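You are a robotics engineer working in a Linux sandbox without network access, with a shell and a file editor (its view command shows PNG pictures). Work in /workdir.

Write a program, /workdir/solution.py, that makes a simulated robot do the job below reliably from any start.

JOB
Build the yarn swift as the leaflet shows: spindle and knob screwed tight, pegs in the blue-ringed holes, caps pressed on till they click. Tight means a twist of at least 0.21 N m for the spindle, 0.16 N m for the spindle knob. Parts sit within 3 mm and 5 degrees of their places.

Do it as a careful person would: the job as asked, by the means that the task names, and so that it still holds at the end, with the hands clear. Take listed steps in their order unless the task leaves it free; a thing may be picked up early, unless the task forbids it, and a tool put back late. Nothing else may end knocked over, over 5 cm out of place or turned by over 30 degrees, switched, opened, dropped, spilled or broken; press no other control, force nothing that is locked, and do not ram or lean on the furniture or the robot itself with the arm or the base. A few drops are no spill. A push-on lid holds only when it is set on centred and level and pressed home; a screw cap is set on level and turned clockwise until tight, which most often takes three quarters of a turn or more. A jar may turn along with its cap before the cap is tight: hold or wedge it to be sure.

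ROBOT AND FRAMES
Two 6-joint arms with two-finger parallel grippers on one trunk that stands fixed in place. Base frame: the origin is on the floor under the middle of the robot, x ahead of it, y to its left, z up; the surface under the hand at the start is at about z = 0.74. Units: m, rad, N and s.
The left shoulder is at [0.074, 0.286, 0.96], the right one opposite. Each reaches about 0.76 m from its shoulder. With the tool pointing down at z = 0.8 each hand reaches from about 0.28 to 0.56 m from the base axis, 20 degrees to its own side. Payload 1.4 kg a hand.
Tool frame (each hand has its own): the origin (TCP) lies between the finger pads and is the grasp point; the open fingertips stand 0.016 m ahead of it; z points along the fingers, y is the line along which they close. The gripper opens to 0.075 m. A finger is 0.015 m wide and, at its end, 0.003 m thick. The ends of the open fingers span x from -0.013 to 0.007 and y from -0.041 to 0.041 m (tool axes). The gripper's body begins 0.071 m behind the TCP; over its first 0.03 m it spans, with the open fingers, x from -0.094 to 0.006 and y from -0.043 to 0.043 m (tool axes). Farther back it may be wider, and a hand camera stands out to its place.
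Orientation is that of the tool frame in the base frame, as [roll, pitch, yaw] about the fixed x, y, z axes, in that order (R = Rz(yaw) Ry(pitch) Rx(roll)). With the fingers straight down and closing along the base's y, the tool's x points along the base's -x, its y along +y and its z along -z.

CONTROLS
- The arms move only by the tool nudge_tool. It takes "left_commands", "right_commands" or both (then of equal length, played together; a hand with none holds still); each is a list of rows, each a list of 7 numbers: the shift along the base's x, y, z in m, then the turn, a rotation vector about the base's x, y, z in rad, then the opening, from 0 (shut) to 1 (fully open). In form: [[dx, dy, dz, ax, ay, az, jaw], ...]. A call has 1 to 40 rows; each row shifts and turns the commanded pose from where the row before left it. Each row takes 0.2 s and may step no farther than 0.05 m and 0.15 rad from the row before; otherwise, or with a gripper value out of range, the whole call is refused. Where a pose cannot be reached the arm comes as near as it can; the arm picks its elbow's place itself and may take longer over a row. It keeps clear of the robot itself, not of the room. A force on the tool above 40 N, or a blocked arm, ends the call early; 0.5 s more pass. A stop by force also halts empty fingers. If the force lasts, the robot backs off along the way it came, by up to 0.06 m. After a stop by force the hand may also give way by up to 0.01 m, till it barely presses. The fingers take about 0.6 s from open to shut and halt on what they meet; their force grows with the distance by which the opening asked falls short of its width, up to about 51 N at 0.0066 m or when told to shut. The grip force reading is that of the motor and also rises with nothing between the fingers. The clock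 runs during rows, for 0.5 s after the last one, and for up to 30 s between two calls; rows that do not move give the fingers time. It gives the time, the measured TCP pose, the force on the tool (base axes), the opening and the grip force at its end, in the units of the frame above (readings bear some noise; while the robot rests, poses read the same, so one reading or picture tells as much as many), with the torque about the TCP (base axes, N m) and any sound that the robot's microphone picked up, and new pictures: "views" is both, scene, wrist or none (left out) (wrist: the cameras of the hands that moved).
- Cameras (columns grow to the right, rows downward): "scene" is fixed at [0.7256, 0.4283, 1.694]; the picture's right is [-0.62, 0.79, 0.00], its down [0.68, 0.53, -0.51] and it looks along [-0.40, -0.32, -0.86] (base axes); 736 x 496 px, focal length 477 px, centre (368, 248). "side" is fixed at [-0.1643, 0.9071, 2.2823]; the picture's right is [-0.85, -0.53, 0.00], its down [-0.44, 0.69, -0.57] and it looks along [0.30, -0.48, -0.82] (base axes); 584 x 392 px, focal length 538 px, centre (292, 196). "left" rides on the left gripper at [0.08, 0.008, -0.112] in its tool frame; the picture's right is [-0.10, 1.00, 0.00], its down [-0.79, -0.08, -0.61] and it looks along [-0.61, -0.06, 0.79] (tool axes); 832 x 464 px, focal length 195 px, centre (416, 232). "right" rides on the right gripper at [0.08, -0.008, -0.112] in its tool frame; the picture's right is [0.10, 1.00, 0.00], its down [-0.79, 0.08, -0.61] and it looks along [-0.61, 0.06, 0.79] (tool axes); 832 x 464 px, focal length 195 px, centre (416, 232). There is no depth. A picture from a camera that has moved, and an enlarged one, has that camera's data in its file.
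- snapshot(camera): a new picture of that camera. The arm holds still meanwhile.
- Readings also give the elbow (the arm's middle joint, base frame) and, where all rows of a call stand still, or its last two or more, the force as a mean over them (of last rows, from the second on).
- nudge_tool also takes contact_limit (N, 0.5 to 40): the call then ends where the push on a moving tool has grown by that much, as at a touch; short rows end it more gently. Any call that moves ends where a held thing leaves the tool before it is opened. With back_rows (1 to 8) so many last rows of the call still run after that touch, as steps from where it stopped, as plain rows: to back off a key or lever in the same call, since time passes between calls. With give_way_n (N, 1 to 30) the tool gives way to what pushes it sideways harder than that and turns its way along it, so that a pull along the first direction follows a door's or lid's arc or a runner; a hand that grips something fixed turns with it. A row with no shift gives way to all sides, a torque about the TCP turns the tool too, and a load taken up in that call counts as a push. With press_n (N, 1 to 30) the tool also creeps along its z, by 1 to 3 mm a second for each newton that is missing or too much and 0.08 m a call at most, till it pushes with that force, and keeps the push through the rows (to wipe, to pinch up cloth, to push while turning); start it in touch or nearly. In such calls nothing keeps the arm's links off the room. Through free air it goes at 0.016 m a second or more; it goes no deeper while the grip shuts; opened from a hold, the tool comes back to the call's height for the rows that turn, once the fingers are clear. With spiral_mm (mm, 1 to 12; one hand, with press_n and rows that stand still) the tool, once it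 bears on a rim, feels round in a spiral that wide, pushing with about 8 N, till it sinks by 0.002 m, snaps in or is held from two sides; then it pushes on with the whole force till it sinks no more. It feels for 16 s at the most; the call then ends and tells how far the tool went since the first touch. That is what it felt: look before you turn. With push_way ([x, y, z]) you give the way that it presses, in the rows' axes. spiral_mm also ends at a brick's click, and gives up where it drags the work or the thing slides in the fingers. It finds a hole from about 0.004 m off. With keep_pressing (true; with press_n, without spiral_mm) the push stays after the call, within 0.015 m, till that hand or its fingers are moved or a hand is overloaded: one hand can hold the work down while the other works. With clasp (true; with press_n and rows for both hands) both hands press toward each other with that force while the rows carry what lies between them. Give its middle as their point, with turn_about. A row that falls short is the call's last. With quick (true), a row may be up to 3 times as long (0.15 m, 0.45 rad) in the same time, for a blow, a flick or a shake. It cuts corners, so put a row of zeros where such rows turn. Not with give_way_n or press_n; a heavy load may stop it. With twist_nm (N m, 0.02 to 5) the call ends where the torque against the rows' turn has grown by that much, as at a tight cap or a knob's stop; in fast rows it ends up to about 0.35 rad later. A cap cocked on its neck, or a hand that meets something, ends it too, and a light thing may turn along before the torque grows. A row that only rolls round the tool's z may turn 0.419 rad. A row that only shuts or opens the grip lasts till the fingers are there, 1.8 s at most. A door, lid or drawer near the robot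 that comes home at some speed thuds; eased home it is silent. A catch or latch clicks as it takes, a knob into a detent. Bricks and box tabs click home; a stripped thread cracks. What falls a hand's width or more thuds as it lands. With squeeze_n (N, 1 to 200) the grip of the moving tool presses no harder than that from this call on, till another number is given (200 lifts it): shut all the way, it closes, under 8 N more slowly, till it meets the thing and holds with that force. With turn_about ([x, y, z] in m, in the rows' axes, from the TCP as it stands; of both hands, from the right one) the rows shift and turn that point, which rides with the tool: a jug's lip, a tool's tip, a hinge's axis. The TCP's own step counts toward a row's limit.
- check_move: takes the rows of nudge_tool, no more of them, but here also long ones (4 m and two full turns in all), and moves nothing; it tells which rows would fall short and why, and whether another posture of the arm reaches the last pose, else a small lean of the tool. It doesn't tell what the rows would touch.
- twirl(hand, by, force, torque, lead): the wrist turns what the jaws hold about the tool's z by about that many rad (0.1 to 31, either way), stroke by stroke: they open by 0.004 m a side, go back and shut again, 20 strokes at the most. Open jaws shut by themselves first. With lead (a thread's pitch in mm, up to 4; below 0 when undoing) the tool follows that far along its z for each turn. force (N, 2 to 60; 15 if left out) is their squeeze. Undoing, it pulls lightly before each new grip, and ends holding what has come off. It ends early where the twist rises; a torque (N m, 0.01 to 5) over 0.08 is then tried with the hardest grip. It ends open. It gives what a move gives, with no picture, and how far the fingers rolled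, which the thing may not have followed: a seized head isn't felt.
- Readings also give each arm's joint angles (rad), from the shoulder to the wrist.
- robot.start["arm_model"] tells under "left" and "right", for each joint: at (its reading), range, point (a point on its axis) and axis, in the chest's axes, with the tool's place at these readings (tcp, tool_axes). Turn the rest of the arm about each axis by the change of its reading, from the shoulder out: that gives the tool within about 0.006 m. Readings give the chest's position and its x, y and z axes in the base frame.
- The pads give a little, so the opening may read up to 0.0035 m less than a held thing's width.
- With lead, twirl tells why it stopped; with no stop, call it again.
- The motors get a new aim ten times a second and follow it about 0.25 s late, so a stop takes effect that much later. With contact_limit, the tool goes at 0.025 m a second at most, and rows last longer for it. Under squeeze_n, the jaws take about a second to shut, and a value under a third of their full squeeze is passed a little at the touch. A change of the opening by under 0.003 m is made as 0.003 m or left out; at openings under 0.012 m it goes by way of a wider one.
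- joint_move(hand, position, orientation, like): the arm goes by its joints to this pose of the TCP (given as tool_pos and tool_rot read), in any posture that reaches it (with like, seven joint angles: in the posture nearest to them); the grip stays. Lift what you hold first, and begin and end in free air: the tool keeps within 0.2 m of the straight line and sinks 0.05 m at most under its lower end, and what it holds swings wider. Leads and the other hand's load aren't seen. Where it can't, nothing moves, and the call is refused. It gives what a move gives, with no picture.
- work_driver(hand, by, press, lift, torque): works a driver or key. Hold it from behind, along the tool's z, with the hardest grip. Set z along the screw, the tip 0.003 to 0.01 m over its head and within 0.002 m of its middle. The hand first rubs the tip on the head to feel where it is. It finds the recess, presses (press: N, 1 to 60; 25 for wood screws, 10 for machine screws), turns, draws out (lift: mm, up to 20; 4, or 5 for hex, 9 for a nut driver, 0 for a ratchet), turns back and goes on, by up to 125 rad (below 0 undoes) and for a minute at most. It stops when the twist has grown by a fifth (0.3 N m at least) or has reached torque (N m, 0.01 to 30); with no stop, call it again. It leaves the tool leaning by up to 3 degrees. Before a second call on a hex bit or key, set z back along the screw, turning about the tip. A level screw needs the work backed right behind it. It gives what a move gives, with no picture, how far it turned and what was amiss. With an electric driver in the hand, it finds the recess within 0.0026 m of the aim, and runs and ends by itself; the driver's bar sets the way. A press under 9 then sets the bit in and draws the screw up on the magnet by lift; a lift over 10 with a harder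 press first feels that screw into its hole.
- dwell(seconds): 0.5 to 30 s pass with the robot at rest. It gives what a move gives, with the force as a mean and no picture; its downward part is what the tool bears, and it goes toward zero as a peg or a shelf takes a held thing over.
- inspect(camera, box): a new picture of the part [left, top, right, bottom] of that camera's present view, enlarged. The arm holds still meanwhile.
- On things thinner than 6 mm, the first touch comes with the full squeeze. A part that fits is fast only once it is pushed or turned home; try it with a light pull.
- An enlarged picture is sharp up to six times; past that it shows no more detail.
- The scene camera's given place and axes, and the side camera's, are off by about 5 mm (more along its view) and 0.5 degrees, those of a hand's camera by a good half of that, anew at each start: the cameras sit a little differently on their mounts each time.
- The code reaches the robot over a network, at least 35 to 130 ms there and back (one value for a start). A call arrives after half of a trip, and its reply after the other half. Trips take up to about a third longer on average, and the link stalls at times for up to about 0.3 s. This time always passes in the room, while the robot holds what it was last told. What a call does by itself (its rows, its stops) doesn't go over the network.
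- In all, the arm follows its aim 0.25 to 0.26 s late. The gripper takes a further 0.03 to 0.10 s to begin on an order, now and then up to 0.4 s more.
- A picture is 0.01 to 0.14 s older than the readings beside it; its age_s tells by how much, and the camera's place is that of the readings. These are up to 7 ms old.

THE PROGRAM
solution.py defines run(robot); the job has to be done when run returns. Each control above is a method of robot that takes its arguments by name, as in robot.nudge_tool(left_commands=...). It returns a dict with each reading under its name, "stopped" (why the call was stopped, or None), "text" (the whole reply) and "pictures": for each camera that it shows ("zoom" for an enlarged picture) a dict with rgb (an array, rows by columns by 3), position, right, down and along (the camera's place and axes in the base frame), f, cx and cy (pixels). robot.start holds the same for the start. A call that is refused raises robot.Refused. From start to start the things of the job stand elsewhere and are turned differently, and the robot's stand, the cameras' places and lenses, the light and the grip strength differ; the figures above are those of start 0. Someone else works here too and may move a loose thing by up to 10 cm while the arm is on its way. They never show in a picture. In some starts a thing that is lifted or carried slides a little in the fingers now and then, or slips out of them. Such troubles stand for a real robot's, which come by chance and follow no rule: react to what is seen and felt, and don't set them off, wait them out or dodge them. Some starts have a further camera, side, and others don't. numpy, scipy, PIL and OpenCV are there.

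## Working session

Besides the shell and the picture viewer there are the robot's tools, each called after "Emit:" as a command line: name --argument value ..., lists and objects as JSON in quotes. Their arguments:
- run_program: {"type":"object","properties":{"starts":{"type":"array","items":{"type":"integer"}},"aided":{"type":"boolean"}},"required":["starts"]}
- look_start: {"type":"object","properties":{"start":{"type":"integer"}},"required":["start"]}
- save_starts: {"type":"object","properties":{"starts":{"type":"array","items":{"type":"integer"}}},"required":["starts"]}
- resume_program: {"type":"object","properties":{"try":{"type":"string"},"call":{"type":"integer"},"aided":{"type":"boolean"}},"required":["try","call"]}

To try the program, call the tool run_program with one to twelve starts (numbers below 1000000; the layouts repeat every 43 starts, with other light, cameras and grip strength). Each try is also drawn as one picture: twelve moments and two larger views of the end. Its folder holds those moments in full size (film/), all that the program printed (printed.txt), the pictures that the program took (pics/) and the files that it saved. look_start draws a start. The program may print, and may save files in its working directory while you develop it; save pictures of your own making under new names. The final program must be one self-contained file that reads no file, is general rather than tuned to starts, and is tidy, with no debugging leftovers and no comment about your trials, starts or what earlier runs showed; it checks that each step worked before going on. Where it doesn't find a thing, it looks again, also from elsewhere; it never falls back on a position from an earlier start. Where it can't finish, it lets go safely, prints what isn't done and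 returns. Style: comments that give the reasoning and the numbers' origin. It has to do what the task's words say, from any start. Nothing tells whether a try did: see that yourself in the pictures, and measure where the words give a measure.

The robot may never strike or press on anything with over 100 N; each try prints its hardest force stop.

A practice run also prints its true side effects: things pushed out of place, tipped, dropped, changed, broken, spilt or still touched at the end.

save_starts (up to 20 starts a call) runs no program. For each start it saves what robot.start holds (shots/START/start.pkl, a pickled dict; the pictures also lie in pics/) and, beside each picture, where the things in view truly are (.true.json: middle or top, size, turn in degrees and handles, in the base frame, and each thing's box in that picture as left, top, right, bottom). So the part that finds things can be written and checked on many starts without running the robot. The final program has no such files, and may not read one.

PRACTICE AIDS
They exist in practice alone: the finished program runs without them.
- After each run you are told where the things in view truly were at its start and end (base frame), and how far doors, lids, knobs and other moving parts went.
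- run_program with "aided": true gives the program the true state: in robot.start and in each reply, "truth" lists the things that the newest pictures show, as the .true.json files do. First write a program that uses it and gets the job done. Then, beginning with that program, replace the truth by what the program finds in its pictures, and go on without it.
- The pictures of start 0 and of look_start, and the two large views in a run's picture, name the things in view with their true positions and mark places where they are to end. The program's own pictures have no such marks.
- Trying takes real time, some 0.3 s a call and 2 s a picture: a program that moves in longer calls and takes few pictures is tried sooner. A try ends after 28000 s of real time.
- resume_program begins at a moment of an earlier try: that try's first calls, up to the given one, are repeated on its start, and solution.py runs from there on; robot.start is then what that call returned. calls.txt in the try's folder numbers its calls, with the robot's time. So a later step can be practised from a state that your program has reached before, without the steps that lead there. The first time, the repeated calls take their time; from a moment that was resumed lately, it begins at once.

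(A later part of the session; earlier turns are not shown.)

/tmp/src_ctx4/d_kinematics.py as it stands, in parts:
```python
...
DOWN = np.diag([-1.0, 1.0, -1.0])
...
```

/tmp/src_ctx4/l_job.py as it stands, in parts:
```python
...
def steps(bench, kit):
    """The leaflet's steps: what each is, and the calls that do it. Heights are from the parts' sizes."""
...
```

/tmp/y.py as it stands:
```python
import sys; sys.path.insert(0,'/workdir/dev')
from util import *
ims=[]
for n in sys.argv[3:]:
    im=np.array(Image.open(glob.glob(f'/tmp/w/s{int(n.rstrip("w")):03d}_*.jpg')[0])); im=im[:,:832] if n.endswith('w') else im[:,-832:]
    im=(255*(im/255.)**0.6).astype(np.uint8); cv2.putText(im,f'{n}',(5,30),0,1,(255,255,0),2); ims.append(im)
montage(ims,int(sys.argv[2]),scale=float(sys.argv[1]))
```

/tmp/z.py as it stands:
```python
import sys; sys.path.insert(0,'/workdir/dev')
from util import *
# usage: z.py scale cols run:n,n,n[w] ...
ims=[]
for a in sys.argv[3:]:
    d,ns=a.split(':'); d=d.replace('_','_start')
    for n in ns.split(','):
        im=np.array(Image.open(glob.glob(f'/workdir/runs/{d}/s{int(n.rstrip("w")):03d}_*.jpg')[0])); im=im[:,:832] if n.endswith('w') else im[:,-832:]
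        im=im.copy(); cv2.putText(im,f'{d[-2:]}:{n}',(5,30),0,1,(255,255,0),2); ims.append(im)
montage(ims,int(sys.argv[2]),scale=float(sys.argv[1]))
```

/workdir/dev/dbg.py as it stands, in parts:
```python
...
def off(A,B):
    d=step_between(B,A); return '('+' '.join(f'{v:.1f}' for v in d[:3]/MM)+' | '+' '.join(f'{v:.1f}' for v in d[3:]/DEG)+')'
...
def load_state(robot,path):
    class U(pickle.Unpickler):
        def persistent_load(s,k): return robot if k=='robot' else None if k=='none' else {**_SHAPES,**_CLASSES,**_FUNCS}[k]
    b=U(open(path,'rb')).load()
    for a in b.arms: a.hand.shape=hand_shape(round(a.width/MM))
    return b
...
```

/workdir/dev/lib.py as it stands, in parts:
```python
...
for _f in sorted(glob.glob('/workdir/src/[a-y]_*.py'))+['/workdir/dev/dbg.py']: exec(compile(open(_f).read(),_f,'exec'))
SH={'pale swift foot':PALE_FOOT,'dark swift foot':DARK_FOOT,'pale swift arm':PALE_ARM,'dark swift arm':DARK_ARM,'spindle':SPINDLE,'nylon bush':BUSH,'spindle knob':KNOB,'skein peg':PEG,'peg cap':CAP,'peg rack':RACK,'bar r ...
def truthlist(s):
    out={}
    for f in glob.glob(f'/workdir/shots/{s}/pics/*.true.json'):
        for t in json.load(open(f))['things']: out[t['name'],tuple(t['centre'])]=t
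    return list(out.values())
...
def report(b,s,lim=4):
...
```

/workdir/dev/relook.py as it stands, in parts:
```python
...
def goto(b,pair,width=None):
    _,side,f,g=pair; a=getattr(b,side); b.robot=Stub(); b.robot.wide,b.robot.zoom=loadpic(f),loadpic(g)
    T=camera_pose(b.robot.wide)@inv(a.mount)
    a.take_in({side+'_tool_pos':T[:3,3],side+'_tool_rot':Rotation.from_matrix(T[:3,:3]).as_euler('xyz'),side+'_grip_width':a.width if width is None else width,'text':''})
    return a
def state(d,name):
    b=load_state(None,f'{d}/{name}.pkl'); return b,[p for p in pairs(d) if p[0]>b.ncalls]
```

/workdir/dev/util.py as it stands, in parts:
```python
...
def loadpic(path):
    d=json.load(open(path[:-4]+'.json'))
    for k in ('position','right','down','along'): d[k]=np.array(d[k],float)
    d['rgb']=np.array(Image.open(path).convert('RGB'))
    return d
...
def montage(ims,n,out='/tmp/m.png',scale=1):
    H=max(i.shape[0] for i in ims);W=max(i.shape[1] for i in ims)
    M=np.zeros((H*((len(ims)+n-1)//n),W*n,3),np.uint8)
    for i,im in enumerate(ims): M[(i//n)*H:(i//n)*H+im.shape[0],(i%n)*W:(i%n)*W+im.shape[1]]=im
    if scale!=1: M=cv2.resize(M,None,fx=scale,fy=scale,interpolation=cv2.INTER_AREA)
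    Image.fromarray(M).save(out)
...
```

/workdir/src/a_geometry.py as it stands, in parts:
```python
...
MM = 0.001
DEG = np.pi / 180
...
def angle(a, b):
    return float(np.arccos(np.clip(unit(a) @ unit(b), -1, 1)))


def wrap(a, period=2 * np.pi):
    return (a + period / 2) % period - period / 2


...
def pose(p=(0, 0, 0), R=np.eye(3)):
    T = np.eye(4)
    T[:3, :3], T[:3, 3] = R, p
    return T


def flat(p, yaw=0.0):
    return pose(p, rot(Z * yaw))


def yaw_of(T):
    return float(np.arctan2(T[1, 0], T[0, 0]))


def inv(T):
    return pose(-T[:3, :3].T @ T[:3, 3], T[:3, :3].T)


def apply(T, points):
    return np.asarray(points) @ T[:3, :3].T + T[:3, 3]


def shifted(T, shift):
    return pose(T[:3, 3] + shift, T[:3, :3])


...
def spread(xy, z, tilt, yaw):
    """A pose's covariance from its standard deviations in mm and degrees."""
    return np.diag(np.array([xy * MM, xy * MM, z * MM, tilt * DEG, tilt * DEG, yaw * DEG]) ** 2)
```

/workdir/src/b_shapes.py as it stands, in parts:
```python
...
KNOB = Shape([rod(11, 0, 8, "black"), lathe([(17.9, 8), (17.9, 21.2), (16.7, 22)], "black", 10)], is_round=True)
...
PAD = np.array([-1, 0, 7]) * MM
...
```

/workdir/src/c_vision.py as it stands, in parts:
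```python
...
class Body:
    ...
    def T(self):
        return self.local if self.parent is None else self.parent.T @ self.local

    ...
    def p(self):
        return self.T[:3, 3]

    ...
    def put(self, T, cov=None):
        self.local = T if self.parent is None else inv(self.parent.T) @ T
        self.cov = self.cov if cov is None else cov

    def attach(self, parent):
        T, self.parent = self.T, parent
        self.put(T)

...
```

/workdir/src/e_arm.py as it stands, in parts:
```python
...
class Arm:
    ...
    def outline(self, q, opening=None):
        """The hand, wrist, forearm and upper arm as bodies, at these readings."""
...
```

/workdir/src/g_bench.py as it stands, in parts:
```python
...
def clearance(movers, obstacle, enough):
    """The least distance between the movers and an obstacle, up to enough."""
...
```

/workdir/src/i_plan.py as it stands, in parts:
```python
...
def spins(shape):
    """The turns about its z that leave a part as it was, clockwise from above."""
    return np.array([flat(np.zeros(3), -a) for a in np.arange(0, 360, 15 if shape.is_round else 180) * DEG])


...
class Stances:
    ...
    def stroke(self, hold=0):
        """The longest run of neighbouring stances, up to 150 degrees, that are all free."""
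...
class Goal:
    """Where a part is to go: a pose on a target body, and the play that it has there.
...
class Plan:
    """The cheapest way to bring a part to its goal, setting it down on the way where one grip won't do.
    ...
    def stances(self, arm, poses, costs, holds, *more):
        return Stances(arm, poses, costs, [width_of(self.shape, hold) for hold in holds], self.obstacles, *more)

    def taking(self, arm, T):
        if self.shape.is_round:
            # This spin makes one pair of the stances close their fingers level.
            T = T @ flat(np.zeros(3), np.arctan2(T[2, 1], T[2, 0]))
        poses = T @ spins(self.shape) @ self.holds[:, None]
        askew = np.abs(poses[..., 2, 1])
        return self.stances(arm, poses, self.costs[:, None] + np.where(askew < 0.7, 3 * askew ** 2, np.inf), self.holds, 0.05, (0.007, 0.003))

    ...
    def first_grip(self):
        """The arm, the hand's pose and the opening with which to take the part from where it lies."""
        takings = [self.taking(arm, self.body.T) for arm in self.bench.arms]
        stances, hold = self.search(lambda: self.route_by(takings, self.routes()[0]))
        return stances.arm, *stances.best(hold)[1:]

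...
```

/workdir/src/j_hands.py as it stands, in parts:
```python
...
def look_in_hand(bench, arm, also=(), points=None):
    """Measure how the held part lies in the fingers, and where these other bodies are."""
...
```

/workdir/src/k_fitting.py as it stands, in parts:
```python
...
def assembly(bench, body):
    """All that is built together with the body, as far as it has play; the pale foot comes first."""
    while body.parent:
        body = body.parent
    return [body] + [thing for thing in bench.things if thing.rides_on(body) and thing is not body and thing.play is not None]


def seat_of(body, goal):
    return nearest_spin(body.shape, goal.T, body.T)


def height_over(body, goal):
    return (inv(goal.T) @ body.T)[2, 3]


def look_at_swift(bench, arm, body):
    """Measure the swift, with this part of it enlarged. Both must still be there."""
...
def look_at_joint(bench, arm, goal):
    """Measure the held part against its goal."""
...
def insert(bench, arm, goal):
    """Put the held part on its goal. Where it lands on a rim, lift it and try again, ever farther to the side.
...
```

View /tmp/m.png

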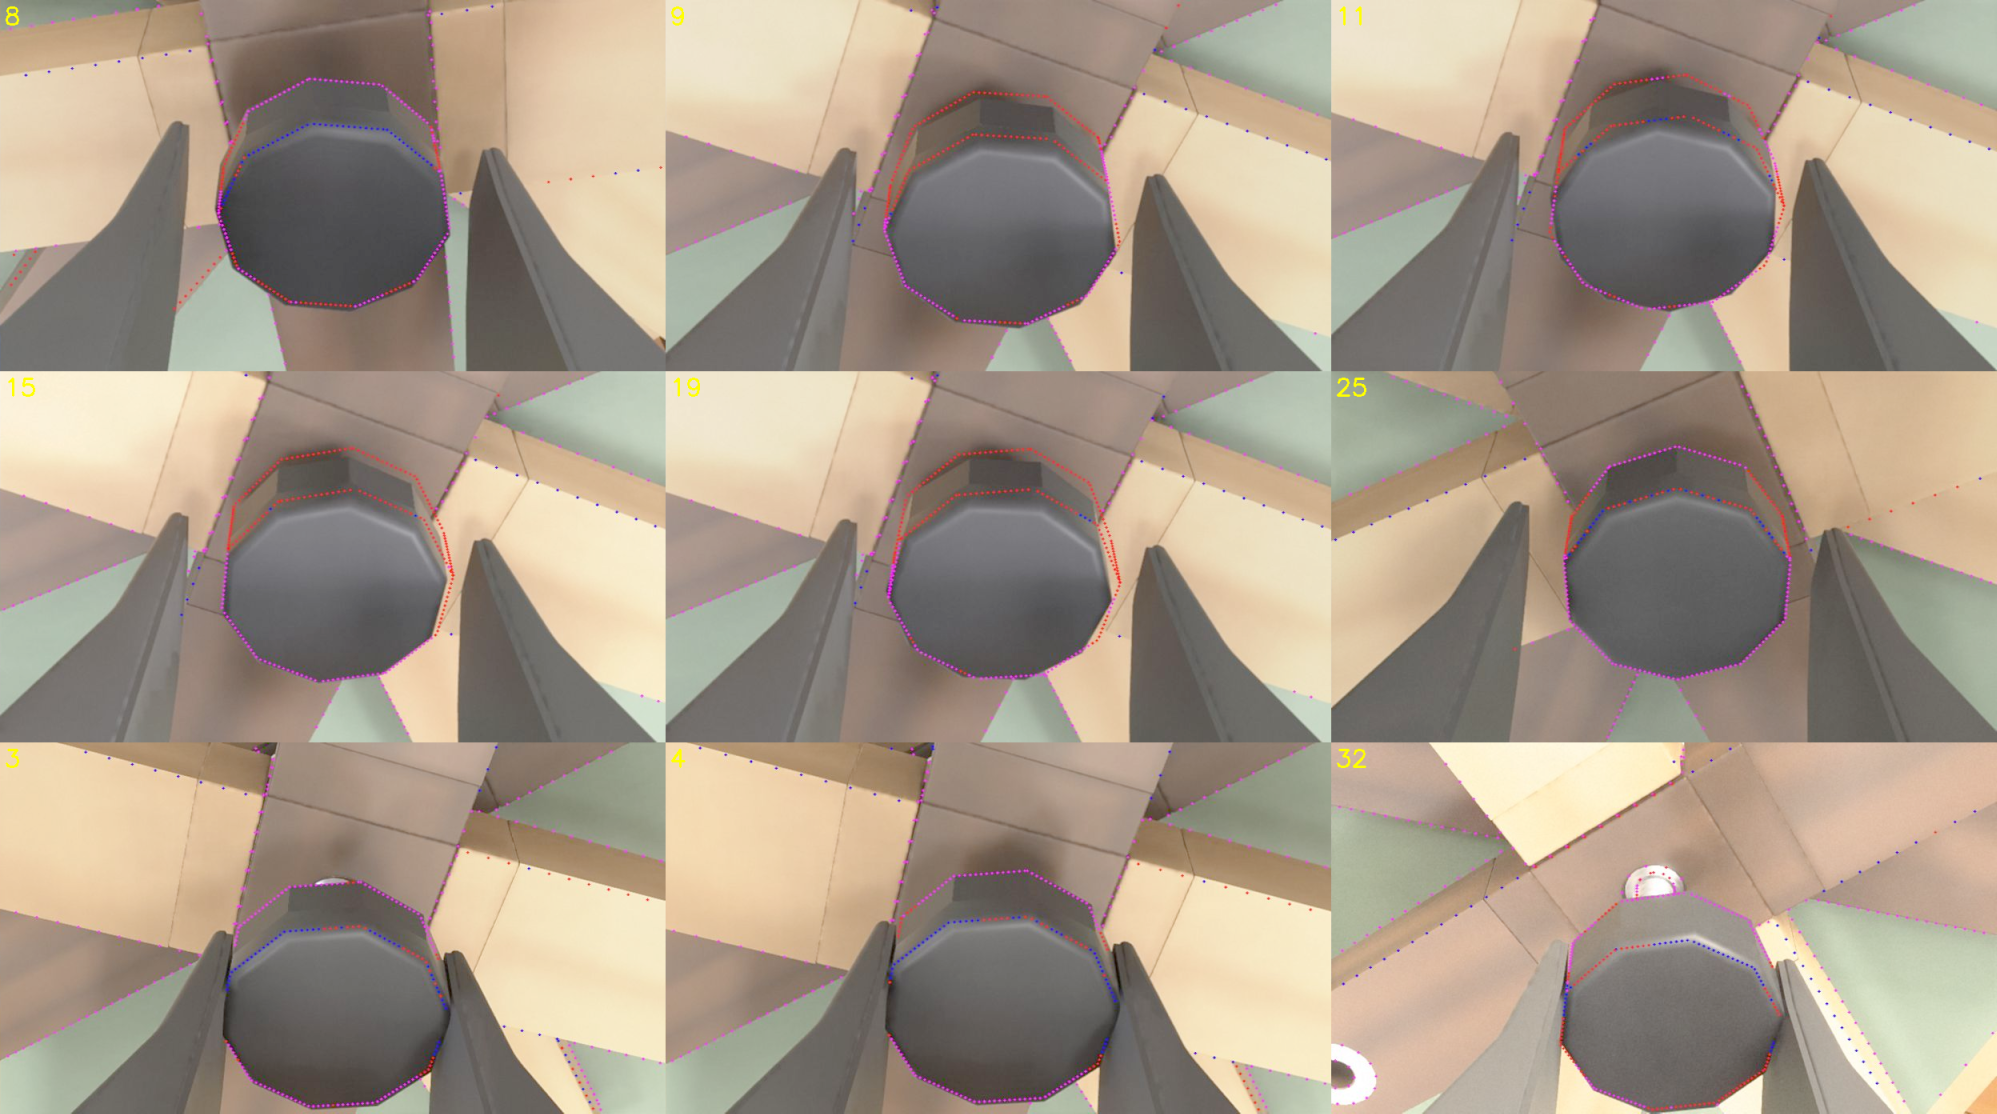

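```bash
cd /workdir; python /tmp/y.py 1.1 2 7w 15w; grep -v "^twist\|stroke [0-9]" runs/026_start6/printed.txt | cut -c1-250 | sed -n 5,200p | grep -n "pale foot\|SEATED\|==" | head -40; cat > /tmp/b.py <<'E'
exec(open('/workdir/dev/lib.py').read())
for s in (6,8,1):
  for n in ('step3_0','step4_0','step5_0','step6_0'):
    b=load_state(None,f'/workdir/runs/026_start{s}/{n}.pkl'); k=b.kit
    print(s,n,k.pale_foot.p*1000,angle(k.pale_foot.axis,Z)/DEG,yaw_of(k.pale_foot.T)/DEG,'cross',k.pale_arm.local[:3,3]*1000 if k.pale_arm.goal else '')
E
python /tmp/b.py
```

```text
1:== step0_0 call 21 t 45 cpu 52
3:plan pale foot 4.5 stops 0 [('l', 24, 0, 0.9), ('l', 24, 0, 0.6)]
4:examine pale foot 0.68 (37.1 0.8 -0.3 | 0.2 -0.4 -0.0) tilt 0
5:[1] plan pale foot 4.6 stops 0 [('l', 24, 0, 1.0), ('l', 24, 0, 0.6)]
6:examine pale foot 0.51 (0.1 5.6 0.3 | -0.0 0.0 -0.1) tilt 0
7:[2] examine pale foot 0.53 (-0.1 6.5 -0.1 | 0.0 -0.0 0.0) tilt 0
9:[4] pale foot 0.49/240 [5] pale foot 0.57/256 in hand (-2.4 -16.2 -11.9 | 0.5 0.1 0.2) plan pale foot 0.8 stops 0 [('l', 0, 1, 0.8)]
10:[6] pale foot 0.54/247 [7] pale foot 0.70/239 in hand (-2.2 -14.9 -11.8 | 0.0 -0.1 0.0) set down (0.8 0.1 0.8 | -0.2 -0.1 0.1)
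11:examine pale foot 0.95 (-11.7 -0.4 0.3 | 0.0 -0.1 0.1) tilt 0
12:[8] == step1_0 call 46 t 104 cpu 62
18:== hover59 call 59 t 118 cpu 64
22:[15]  SEATED? dark foot (0.2 0.2 0.1 | 0.3 0.2 -0.1)
23:== step2_0 call 80 t 132 cpu 67
43:== hover123 call 123 t 208 cpu 93
48:== step3_0 call 313 t 529 cpu 109
54:== hover327 call 327 t 549 cpu 111
60:[54]  SEATED? bush (-0.2 -0.5 0.4 | -0.3 0.0 0.0)
61:== step4_0 call 353 t 567 cpu 115
69:== hover370 call 370 t 591 cpu 118
73:[62]  SEATED? pale arm (0.2 1.0 0.4 | -0.4 1.0 -0.0)
74:== step5_0 call 391 t 606 cpu 121
80:== hover404 call 404 t 622 cpu 123
85:[70]  SEATED? dark arm (0.2 -0.3 -0.3 | 0.2 0.3 0.2)
86:== step6_0 call 426 t 637 cpu 126
92:== hover440 call 440 t 661 cpu 130
93:[74] knob 0.84/142 pale foot 0.61/115 in hand (0.8 -0.3 -0.2 | 1.3 0.1 0.1) miss (2.1 -0.6 12.7 | -1.1 -0.5 -0.0)
94:[75] knob 0.89/146 pale foot 0.63/112 in hand (0.7 0.3 -0.2 | -1.6 -0.2 -0.1) miss (-0.2 -1.7 -0.2 | 1.0 0.8 -0.0)
97:== lost504 call 504 t 783 cpu 145
104:== crash call 564 t 973 cpu 184
6 step3_0 [351.84  -1.12 739.91] 0.6371312472482739 -176.257008517136 cross 
6 step4_0 [350.28  -2.57 739.4 ] 0.2511806798023375 -177.10441777830454 cross 
6 step5_0 [351.5   -1.74 739.36] 0.7107500047169335 -176.55916936650775 cross [-0.28 -1.01 54.43]
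6 step6_0 [351.84  -2.8  739.58] 1.1928283719896542 -176.55568084709532 cross [-0.04  0.48 54.13]
8 step3_0 [351.33  68.43 740.42] 0.3773072440649965 8.55523447240574 cross 
8 step4_0 [351.02  69.84 740.65] 0.4292406345254126 8.37439995378802 cross 
8 step5_0 [350.77  68.79 739.32] 0.22859210695007356 8.04081216791375 cross [-0.14  0.55 53.68]
8 step6_0 [350.73  67.07 738.53] 0.7530539581376513 8.136601888170453 cross [ 0.45  0.03 54.42]
1 step3_0 [395.16  -0.14 738.48] 0.16493603850490468 -127.85166164852858 cross 
1 step4_0 [396.3    1.01 738.96] 0.6001080107122944 -128.6864206455643 cross 
1 step5_0 [395.63   1.85 739.42] 0.9619584530587502 -128.52443495510124 cross [-0.47 -1.23 54.31]
1 step6_0 [396.56   0.91 740.09] 1.2110475672432917 -128.63255457461912 cross [-0.64 -0.12 53.88]
```

View /tmp/m.png

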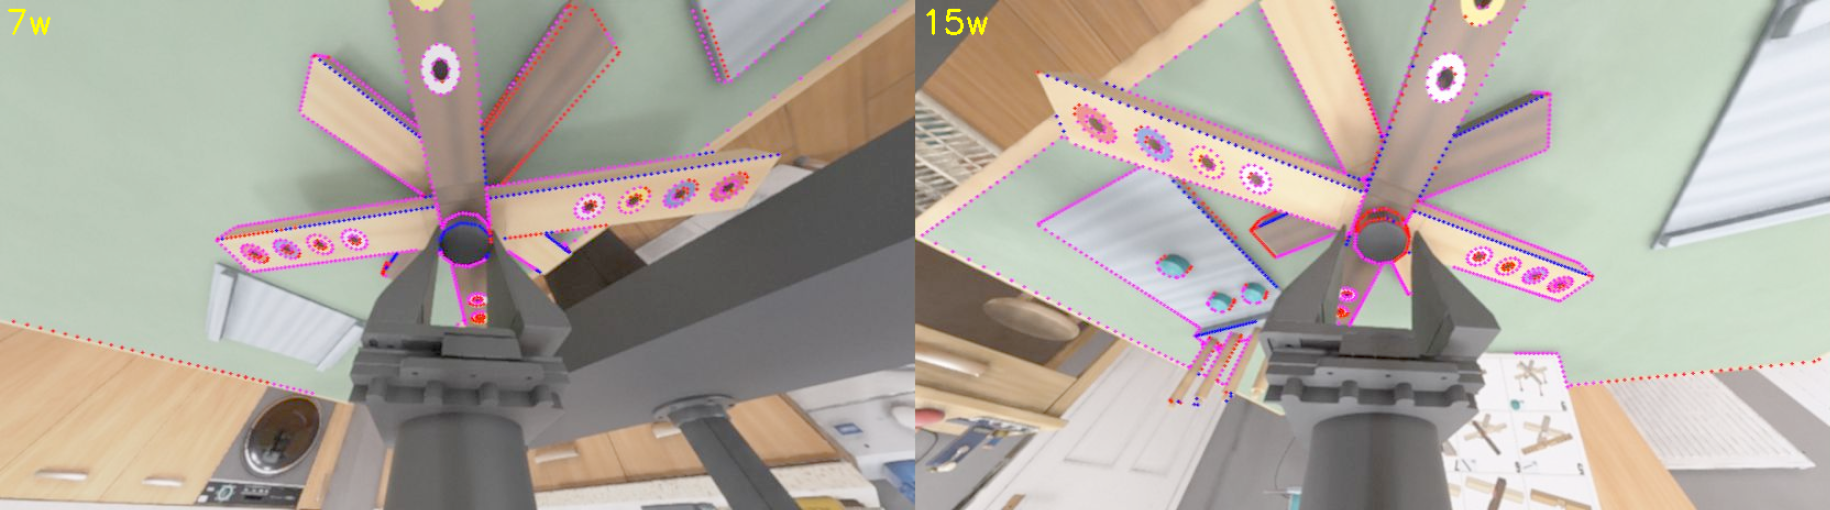

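```bash
cd /workdir; ls runs/026_start6 | grep -v "jpg\|pkl"; cat > /tmp/b.py <<'E'
exec(open('/workdir/dev/lib.py').read())
b=load_state(None,f'/workdir/runs/026_start6/step0_0.pkl'); report(b,6,3)
print(b.kit.pale_foot.p,yaw_of(b.kit.pale_foot.T)/DEG,[t for t in truthlist(6) if t['name']=='pale swift foot'])
E
python /tmp/b.py; python /tmp/z.py 0.9 2 026_6:1w,2w,5w,7w; sed -n 1,4p runs/026_start6/printed.txt | cut -c1-200
```

```text
calls.txt
film
film.png
pics
printed.txt
solution.py
[cap [ 0  0 -2] 27/0] [knob [ 1 -3 -1] 0/0] things 18
[0.42 0.04 0.74] 90.31020801275005 [{'name': 'pale swift foot', 'centre': [0.415, 0.04, 0.759], 'size': [0.28, 0.04, 0.038], 'yaw': -90.0, 'tilt': 0, 'foot_top_z': [0.74, 0.778], 'box': [163, 211, 307, 244]}]
leaflet 0.87 rack 0.87 pale foot 0.96 pale arm 0.77 dark foot 0.92 dark arm 0.74 rest 0.30
leaflet 0.93 rack 0.86 pale foot 0.95 pale arm 0.78 dark foot 0.93 dark arm 0.75 rest 0.30
cap 0.68 cap 0.90 cap 0.76 cap 0.89 bush 0.17 spindle 0.61 knob 0.90
cap 0.69 cap 0.88 cap 0.76 cap 0.85 bush 0.80 spindle 0.63 knob 0.89
```

View /tmp/m.png

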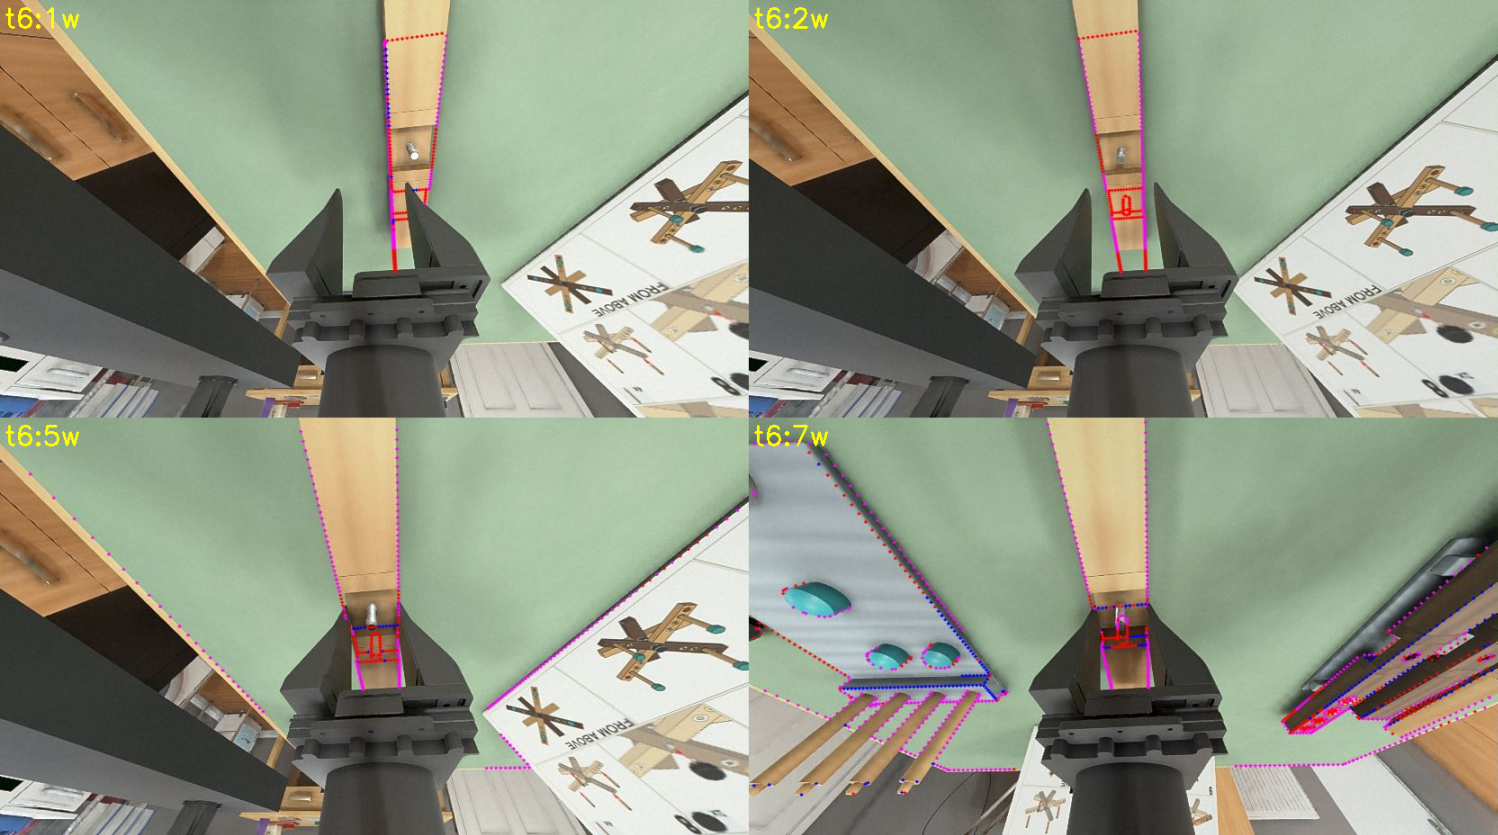

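```bash
cd /workdir; cat dev/dry.py; cat > /tmp/b.py <<'E'
exec(open('/workdir/dev/lib.py').read())
b=load_state(None,f'/workdir/runs/026_start15/step6_0.pkl'); k=b.kit
for body in (k.knob,min(k.caps,key=lambda c:c.p[0])):
    print(body.name,body.p,angle(body.axis,Z)/DEG,body.axis, 'in rack',apply(inv(k.rack.T),body.middle))
    pl=Plan(b,body,b.steps[6].goal if body is k.knob else Goal(k.pale_arm,pose([.15,0,.115]),.008))
    for a in b.arms:
        st=pl.taking(a,body.T); idx=np.dstack(np.unravel_index(np.argsort(st.costs,axis=None),st.costs.shape))[0]
        print(a.side,np.isfinite(st.costs).sum())
        cnt=collections.Counter(); rows=[]
        for h,s in idx[:np.isfinite(st.costs).sum()]:
            o=a.outline(st.low[h,s],st.widths[h]+.006)[:3]
            g=[(round(clearance([m],t,.01)*1000,1),m.name,t.name) for m in o for t in pl.obstacles]
            rows.append((min(g),h,s,round(st.costs[h,s],1),round(angle(st.poses[h,s][:3,2],-Z)/DEG)))
        for r in sorted(rows,reverse=True)[:8]: print('  ',r)
E
OMP_NUM_THREADS=1 python /tmp/b.py; python - <<'E'
import sys; sys.path.insert(0,'/workdir/dev')
from util import *
a=loadpic('/workdir/runs/026_start15/pics/004_scene.png')['rgb']; import glob
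fs=sorted(glob.glob('/workdir/runs/026_start15/pics/0[012]*_right.png'))
montage([loadpic(f)['rgb'] for f in fs[1:4]]+[a],2)
E
```

```text
"""Dry run: belief = truth, ideal arm. Checks logic and planning. usage: dry.py start [side]"""
import sys,os,io,contextlib; sys.path.insert(0,'/workdir/dev')
import lib
from lib import *
from mock import Mock
G=lib.__dict__
def make(s,side=False):
    m=Mock(s); m.r['text']=''; m.start['text']=''; m.n=0
    b=Bench(m); k=b.kit=Kit(); TL=truthlist(s); T={t['name']:t for t in TL}
    rack=np.array(T['peg rack']['centre']) if 'peg rack' in T else np.array(T['bar rest']['centre'])-[.04,.67,0]
    rest=rack+[.04,.67,0]
    b.things=[Body('table',TABLE,pose([rest[0]+.16,rest[1]-.335,.74]))]
    k.rack.shape=RACK; k.rack.put(pose([*rack[:2],.74])); k.rest.put(pose([*rest[:2],.74])); k.leaflet.put(flat([rest[0]+.24,rest[1]-.37,.74],-.2))
    b.things+=[k.leaflet,k.rack,k.rest]
    for body,hole in zip(k.pegs,RACK_HOLES): body.put(k.rack.T@pose(hole)); b.things.append(body)
    caps=[t for t in TL if t['name']=='peg cap']
    for body,t in [(x,T.get(NAMES[x.name])) for x in(k.pale_foot,k.dark_foot,k.pale_arm,k.dark_arm,k.spindle,k.bush,k.knob)]+list(itertools.zip_longest(k.caps,caps[:4])):
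        if t is None: t=dict(centre=rack+[-.05,.14+.04*len(b.things)%3*.02,0],yaw=0,tilt=0); print('made up',body.name)
        R=rot(Z*t['yaw']*DEG)@rot(X*t['tilt']*DEG)
        if side and body is k.pale_arm: R=rot(Z*.1)@rot(X*90*DEG); t=dict(centre=rest+[0,.15,0])
        body.put(pose(np.array(t['centre'])-R@body.shape.middle,R))
        body.put(shifted(body.T,-Z*gaps_under(apply(body.T,body.shape.points),b.things).min())); b.things.append(body)
    for x in b.things: x.play=spread(1,1,1,1)
    b.steps=leaflet(k); return b,k
def patch(b):
    def look(self,arm,at,points): return {x:1.0 for x in at}
    Bench.look=look; G['examine']=lambda bench,arm,body:True; G['mark']=lambda *a:None
    def steer(self,path,pace=1.0,press=None):
        self.run(path,pace)
        if press and press>10 and self.held and self.held.shape is CAP: self.sounds+='snap'
    Arm.steer=steer
    nudge=b.robot.nudge_tool
    def nudge_tool(**kw):
        r=nudge(**kw); b.robot.n+=1
        for a in b.arms:
            if a.side+'_commands' in kw:
                w=kw[a.side+'_commands'][-1][6]*.075
                if w==0:
                    x=a.held or min(b.things[4:],key=lambda x:x.shape.gap(apply(inv(x.T)@a.hand.T,PAD[None]),1)); w=width_of(x.shape,inv(x.T)@a.hand.T)
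                r[a.side+'_grip_width']=w
        return r
    b.robot.nudge_tool=nudge_tool
    def turn(arm,stroke,goal,height):
        arm.steer([arm.joints_for(T) for T in stroke]); x=b.kit.spindle if goal.twist>.33 else b.kit.knob
        x.put(shifted(x.T,-Z*.003)); return 1 if height<.001 else 0
    G['turn']=turn
    sd=G['set_down']
    def set_down(bench,arm,hand):
        x=arm.held; sd(bench,arm,hand)
        if x.shape is SPINDLE and angle(x.axis,Z)>1:
            h=unit(x.axis*[1,1,0]); x.put(turned(x.T,swing(x.axis,h*np.sin(105*DEG)+Z*np.cos(105*DEG)),x.middle))
        x.put(shifted(x.T,-Z*gaps_under(apply(x.T,x.shape.points),b.things).min()))
    G['set_down']=set_down
if __name__=='__main__':
    s=int(sys.argv[1]); b,k=make(s,len(sys.argv)>2); patch(b); t=time.time(); out=io.StringIO()
    with contextlib.redirect_stdout(out):
        try:
            for a in b.arms: park(b,a)
            build(b,k,b.steps); k.pale_arm.local=k.pale_arm.local@pose(R=rot(Z*.2)); build(b,k,b.steps); clear_hands(b); print('ALL DONE')
        except Exception as e: print('CRASH',repr(e),' < '.join(f'{t.name}:{t.lineno}' for t in traceback.extract_tb(e.__traceback__)[::-1][:6]))
    open(f'/tmp/dry{s}.txt','w').write(out.getvalue())
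    import re
    L=out.getvalue().split('\n'); o=[]
    for l in L:
        m=re.search(r'plan (.*?) ([\d.]+) stops (\d+) (.*)',l)
        if m and "', 0," not in m[4][:10] and (float(m[2])>6.5): o.append(f'{m[1]} {m[2]}/{m[4].count("(")//2-m[4].count("int64")//2}')
        if re.search('CRASH|DONE|anew|LOST|CROSS',l): o.append(l[:200])
    o=[x for i,x in enumerate(o) if x not in o[:i] and 'CROSS' not in x]
    print(s,f'{time.time()-t:.0f}s',L[0][:42],'; '.join(o))
knob [ 0.21 -0.34  0.74] 0.07327026865874647 [-0. -0.  1.] in rack [-0.11 -0.15  0.01]
left 4
   ((np.float64(-9.6), 'hand', 'stand'), np.int64(14), np.int64(8), np.float64(2.9), 45)
   ((np.float64(-10.0), 'hand', 'stand'), np.int64(15), np.int64(8), np.float64(3.6), 45)
   ((np.float64(-34.4), 'hand', 'stand'), np.int64(14), np.int64(7), np.float64(3.4), 45)
   ((np.float64(-35.5), 'hand', 'stand'), np.int64(15), np.int64(7), np.float64(3.7), 45)
right 102
   ((np.float64(5.8), 'hand', 'table'), np.int64(19), np.int64(23), np.float64(0.7), 15)
   ((np.float64(5.8), 'hand', 'table'), np.int64(19), np.int64(22), np.float64(0.7), 15)
   ((np.float64(5.8), 'hand', 'table'), np.int64(19), np.int64(7), np.float64(0.6), 15)
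   ((np.float64(5.8), 'hand', 'table'), np.int64(19), np.int64(6), np.float64(0.6), 15)
   ((np.float64(5.8), 'hand', 'table'), np.int64(19), np.int64(5), np.float64(0.6), 15)
   ((np.float64(5.8), 'hand', 'table'), np.int64(19), np.int64(4), np.float64(0.5), 15)
   ((np.float64(5.8), 'hand', 'table'), np.int64(19), np.int64(3), np.float64(0.5), 15)
   ((np.float64(5.8), 'hand', 'table'), np.int64(19), np.int64(2), np.float64(0.5), 15)
cap [ 0.18 -0.22  0.75] 29.852074760705662 [-0.5   0.04  0.87] in rack [-0.15 -0.03  0.02]
left 48
   ((np.float64(1.6), 'hand', 'stand'), np.int64(24), np.int64(22), np.float64(2.8), 36)
   ((np.float64(1.6), 'hand', 'rack'), np.int64(23), np.int64(22), np.float64(1.6), 36)
   ((np.float64(-2.9), 'hand', 'stand'), np.int64(22), np.int64(22), np.float64(2.6), 23)
   ((np.float64(-3.2), 'hand', 'stand'), np.int64(24), np.int64(21), np.float64(3.6), 42)
   ((np.float64(-3.8), 'hand', 'stand'), np.int64(21), np.int64(22), np.float64(1.3), 23)
   ((np.float64(-4.3), 'hand', 'stand'), np.int64(23), np.int64(21), np.float64(3.5), 42)
   ((np.float64(-7.5), 'hand', 'stand'), np.int64(20), np.int64(23), np.float64(1.1), 7)
   ((np.float64(-10.3), 'hand', 'stand'), np.int64(11), np.int64(10), np.float64(3.5), 50)
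right 44
   ((np.float64(4.3), 'hand', 'rack'), np.int64(24), np.int64(0), np.float64(2.2), 30)
   ((np.float64(3.7), 'hand', 'rack'), np.int64(24), np.int64(23), np.float64(2.4), 32)
   ((np.float64(3.1), 'hand', 'rack'), np.int64(23), np.int64(0), np.float64(0.8), 30)
   ((np.float64(3.0), 'hand', 'stand'), np.int64(22), np.int64(0), np.float64(2.0), 15)
   ((np.float64(2.4), 'hand', 'rack'), np.int64(23), np.int64(23), np.float64(1.0), 32)
   ((np.float64(2.3), 'hand', 'stand'), np.int64(21), np.int64(0), np.float64(0.5), 15)
   ((np.float64(1.9), 'hand', 'stand'), np.int64(24), np.int64(1), np.float64(2.3), 32)
   ((np.float64(1.7), 'hand', 'stand'), np.int64(23), np.int64(1), np.float64(0.9), 32)
```

View /tmp/m.png

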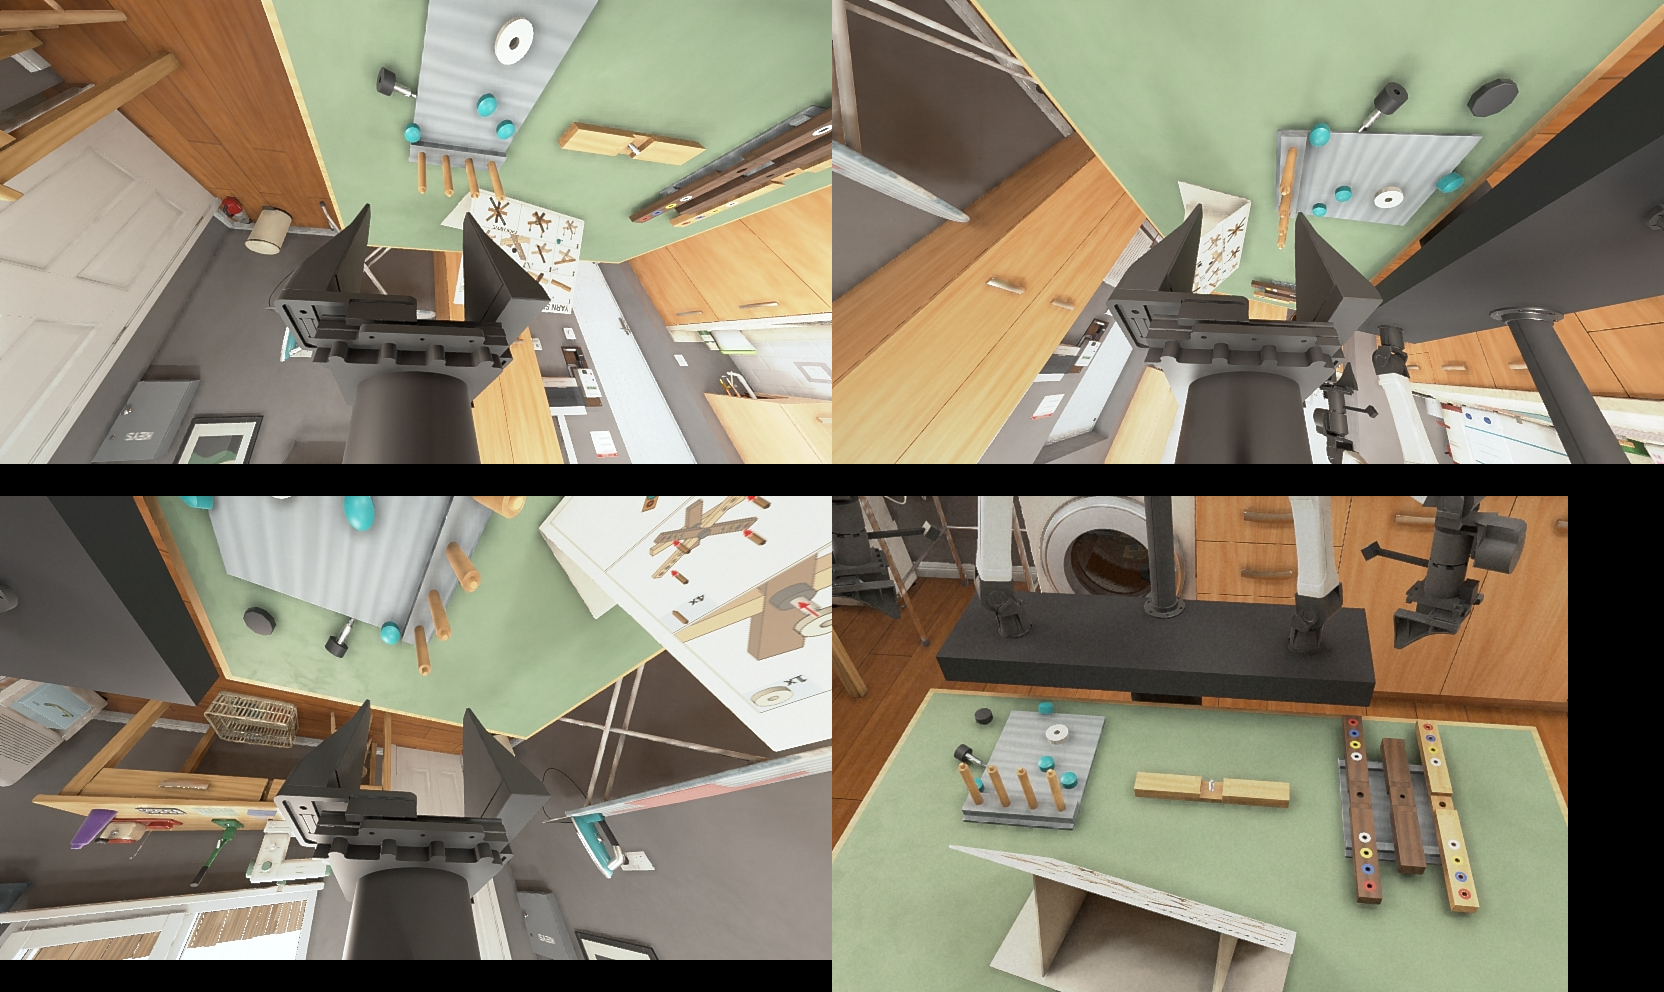

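```bash
cd /workdir; cat > /tmp/b.py <<'E'
exec(open('/workdir/dev/lib.py').read())
b=load_state(None,f'/workdir/runs/026_start15/step6_0.pkl'); k=b.kit
goal=b.steps[6].goal; print(goal.T[:3,3],angle(goal.T[:3,2],Z)/DEG,[(p.p.round(3),round(angle(p.axis,Z)/DEG)) for p in k.pegs])
pl=Plan(b,k.knob,goal)
for a in b.arms:
    hold=pose(Z*16*MM,DOWN)@pose(-PAD)
    st=pl.stances(a,(goal.T@spins(KNOB)@hold)[None],0,[hold],goal.entry+.015)
    print(a.side,st.costs.round(1))
    for s in range(24):
        if np.isfinite(st.costs[0,s]):
            o=a.outline(st.low[0,s],.044)[:3]
            print(s,min((round(float(clearance([m],t,.01))*1000,1),m.name,t.name) for m in o for t in pl.obstacles),end=' ')
    print(); print(st.stroke(), st.costs.round(1))
print([ (st.costs.min()) for st in pl.at_goal])
try: print(pl.first_grip())
except Trouble as t: print(t)
E
OMP_NUM_THREADS=1 python /tmp/b.py; grep -A12 "== step6_0" runs/026_start15/printed.txt | cut -c1-200
```

```text
[0.35 0.08 0.82] 0.33149365525867314 [(array([ 0.43, -0.27,  0.75]), 0), (array([ 0.43, -0.22,  0.75]), 0), (array([ 0.43, -0.17,  0.75]), 0), (array([ 0.43, -0.12,  0.75]), 0)]
left [[inf inf inf inf inf inf inf 1.1 0.6 0.4 0.4 0.4 0.3 0.3 0.3 0.3 0.3 0.3 0.4 0.4 0.4 0.6 1.  inf]]
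7 (9.7, 'hand', 'dark arm') 8 (9.7, 'hand', 'dark arm') 9 (9.7, 'hand', 'dark arm') 10 (9.7, 'hand', 'dark arm') 11 (9.7, 'hand', 'dark arm') 12 (9.7, 'hand', 'dark arm') 13 (9.7, 'hand', 'dark arm') 14 (9.7, 'hand', 'dark arm') 15 (9.7, 'hand', 'dark arm') 16 (9.7, 'hand', 'dark arm') 17 (9.7, 'hand', 'dark arm') 18 (9.7, 'hand', 'dark arm') 19 (9.7, 'hand', 'dark arm') 20 (9.7, 'hand', 'dark arm') 21 (9.7, 'hand', 'dark arm') 22 (9.7, 'hand', 'dark arm') 
[np.int64(10), np.int64(11), np.int64(12), np.int64(13), np.int64(14), np.int64(15), np.int64(16), np.int64(17), np.int64(18), np.int64(19), np.int64(20)] [[inf inf inf inf inf inf inf 1.1 0.6 0.5 0.4 0.4 0.3 0.3 0.3 0.3 0.3 0.3 0.4 0.4 0.5 0.6 1.  inf]]
right [[inf 1.2 0.9 1.  1.4 inf inf inf inf inf inf inf inf 1.8 1.1 0.9 1.2 inf inf inf inf inf inf inf]]
1 (9.7, 'hand', 'dark arm') 2 (9.7, 'hand', 'dark arm') 3 (9.7, 'hand', 'dark arm') 4 (9.7, 'hand', 'dark arm') 13 (9.7, 'hand', 'dark arm') 14 (9.7, 'hand', 'dark arm') 15 (9.7, 'hand', 'dark arm') 16 (9.7, 'hand', 'dark arm') 
[np.int64(1), np.int64(2), np.int64(3), np.int64(4)] [[inf 1.2 0.9 1.  1.4 inf inf inf inf inf inf inf inf 1.8 1.1 0.9 1.2 inf inf inf inf inf inf inf]]
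[np.float64(1.0909090909090908), np.float64(inf)]
no grip brings the knob to its place
== step6_0 call 442 t 647 cpu 119
Starting the step anew: no grip brings the knob to its place
== trouble442 call 442 t 647 cpu 125
== step6_1 call 444 t 660 cpu 125
Starting the step anew: no grip brings the knob to its place
== trouble444 call 444 t 660 cpu 132
== step6_2 call 444 t 660 cpu 132
Starting the step anew: no grip brings the knob to its place
== trouble444 call 444 t 660 cpu 141
== step6_3 call 444 t 660 cpu 141
Starting the step anew: no grip brings the knob to its place
== trouble444 call 444 t 660 cpu 150
== step6_4 call 444 t 660 cpu 150
```

```bash
cd /workdir; cat > /tmp/a.py <<'E'
exec(open('/workdir/dev/relook.py').read())
os.chdir('/tmp/w')
import builtins
for s,hv in ((6,440),(8,500),(1,504),(8,766),(8,843)):
    d=f'/workdir/runs/026_start{s}'
    b,post=state(d,f'hover{hv}'); K=b.kit; k=K.knob; goal=b.steps[6].goal
    print('\nSTART',s)
    for x in (K.dark_foot,K.dark_arm): x.play=spread(.15,.1,.05,.6)
    for p in post[:10 if hv<700 else 3]:
        a=goto(b,p,None if b.right.held else 0.048)
        f=K.pale_foot; f.put(flat([*f.p[:2],.74],yaw_of(f.T)))
        for x in (K.dark_foot,K.pale_arm,K.dark_arm): x.local[:3,3]=x.goal.local[:3,3]
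        if a.held is not None and a.held is not k: look_in_hand(b,a,assembly(b,f),a.held.p)
        elif a.held:
            look_at_joint(b,a,goal); print('|',apply(inv(a.hand.T),k.p)*1000, off(k.T,seat_of(k,goal)),end='')
            if height_over(k,goal)<10*MM: 
                k.attach(goal.target); a.held=None
                if s==1: break
        else:
            k.put(shifted(goal.T, Z * np.clip(height_over(k, goal), 0, goal.catch))); k.play = spread(0.1, 1.5, 0.1, 1)
            try: look_at_swift(b,a,k)
            except Lost: print('LOST')
            print(off(k.T,seat_of(k,goal)).split('|')[0],end='')
        print(' yaws',*(f'{wrap(yaw_of(x.local),np.pi/2)/DEG:.1f}' for x in (K.dark_foot,K.dark_arm)),'cross',K.pale_arm.local[:3,3]*1000,f'tilt {angle(f.axis,Z)/DEG:.2f} {angle(K.pale_arm.axis,Z)/DEG:.2f}')
E
rm -f /tmp/w/*; OMP_NUM_THREADS=1 python /tmp/a.py | sed 's/in hand ([^)]*)//'
```

```text
START 6
[1] knob 0.89/148  | [-3.08  0.59 24.02] (1.7 -0.2 30.2 | 0.2 0.3 0.0) yaws 1.2 0.3 cross [ 0.44  0.36 54.11] tilt 0.10 0.57
[2] knob 0.94/151  | [-2.86  0.4  23.6 ] (-0.9 -1.3 16.8 | 1.0 0.8 0.0) yaws 1.3 0.3 cross [ 0.48  0.39 53.99] tilt 0.14 0.56
[3] knob 0.95/149  | [-2.    0.34 22.2 ] (-0.3 0.2 5.9 | -0.2 -0.0 -0.0) yaws 1.3 0.4 cross [ 0.5   0.38 54.13] tilt 0.12 0.63
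[4]  (-0.1 -0.0 6.7  yaws 1.3 0.1 cross [ 0.39  0.42 53.91] tilt 0.24 0.53
[5]  (0.0 0.0 5.9  yaws 1.1 -0.2 cross [ 0.15 -0.   53.94] tilt 0.11 0.75
[6] knob 0.69/230 (0.0 0.0 5.5  yaws 1.1 -0.2 cross [ 0.09 -0.09 53.97] tilt 0.08 0.91
[7]  (0.0 0.0 5.0  yaws 1.1 -0.2 cross [ 0.03 -0.07 54.04] tilt 0.11 0.81
[8]  (0.0 0.0 4.5  yaws 1.1 -0.2 cross [ 0.15 -0.01 54.  ] tilt 0.15 0.78
[9]  (0.1 0.0 4.0  yaws 1.1 -0.3 cross [ 0.27  0.12 53.96] tilt 0.17 0.99
[10]  (0.0 0.0 3.6  yaws 1.1 -0.2 cross [ 0.32  0.17 53.99] tilt 0.15 0.92

START 8
[11] knob 0.89/141  | [-4.38  0.87 24.1 ] (-1.7 -3.9 26.8 | 0.0 0.2 0.0) yaws 0.2 0.1 cross [ 0.   -0.08 54.09] tilt 0.07 0.38
[12] knob 0.84/152  | [-4.15  0.86 23.61] (0.1 0.2 18.7 | 1.5 0.5 -0.0) yaws 0.3 0.1 cross [-0.22  0.06 53.85] tilt 0.07 0.29
[13] knob 0.88/151  | [-3.85  0.83 22.65] (-2.1 0.7 13.7 | 1.9 1.5 -0.0) yaws 0.3 0.1 cross [-0.21  0.05 53.86] tilt 0.10 0.25
[14] knob 0.94/145  | [-2.89  0.84 22.05] (-1.2 0.5 6.3 | -0.4 0.2 -0.0) yaws 0.2 0.1 cross [-0.25  0.29 53.92] tilt 0.02 0.14
[15]  (-0.1 -0.0 7.4  yaws 0.3 -0.1 cross [ 0.05  0.26 53.82] tilt 0.18 0.63
[16]  (0.0 -0.0 5.9  yaws 0.4 0.3 cross [ 0.46  0.18 53.86] tilt 0.06 1.12
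[17]  (0.0 -0.0 5.5  yaws 0.4 0.3 cross [ 0.45  0.1  54.02] tilt 0.02 1.17
[18]  (0.0 -0.0 5.2  yaws 0.4 0.3 cross [ 0.5   0.11 53.96] tilt 0.00 1.13
[19]  (0.0 -0.0 5.0  yaws 0.4 0.3 cross [ 0.41  0.1  54.02] tilt 0.02 1.15
[20]  (0.0 -0.0 4.8  yaws 0.4 0.4 cross [ 0.47  0.12 53.99] tilt 0.02 1.11

START 1
[21] knob 0.86/134  | [-2.2  -0.07 24.7 ] (-2.1 -1.4 29.6 | 0.3 -0.2 0.0) yaws 1.1 -0.4 cross [-0.12 -0.63 54.04] tilt 0.10 0.19
[22] knob 0.90/146  | [-2.14 -0.03 24.54] (0.2 -1.1 20.3 | -0.2 -1.1 0.0) yaws 1.1 -0.4 cross [-0.19 -0.75 54.04] tilt 0.01 0.13
[23] knob 0.91/143  | [-1.83 -0.02 24.17] (-3.5 -0.5 19.5 | -0.7 -0.1 0.0) yaws 1.1 -0.4 cross [-0.22 -0.73 54.05] tilt 0.02 0.17
[24] knob 0.82/144  | [-1.6   0.07 23.91] (-3.5 0.3 10.0 | -0.9 0.7 -0.0) yaws 1.1 -0.3 cross [-0.16 -0.69 54.01] tilt 0.04 0.14
[25] knob 0.01/143 [26] knob 0.21/189  | [11.18  0.55 26.03] (-16.1 -3.2 6.8 | -10.7 32.6 -0.0)
START 8
[27] peg 0.80/135   yaws 0.6 -0.3 cross [-0.13  0.3  53.94] tilt 0.07 0.06
[28] peg 0.77/105   yaws 0.6 -0.4 cross [-0.03  0.24 53.88] tilt 0.06 0.09
[29] peg 0.80/105   yaws 0.6 -0.3 cross [ 0.02  0.23 53.83] tilt 0.05 0.11

START 8
[30] peg 0.89/99   yaws 0.4 -1.3 cross [-0.43  0.01 53.96] tilt 0.12 0.43
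[31] peg 0.85/101   yaws 0.1 -1.3 cross [-0.25  0.01 54.09] tilt 0.27 0.30
[32] peg 0.67/87 [33] peg 0.89/91   yaws 0.2 -1.3 cross [-0.41  0.07 54.09] tilt 0.14 1.77
```

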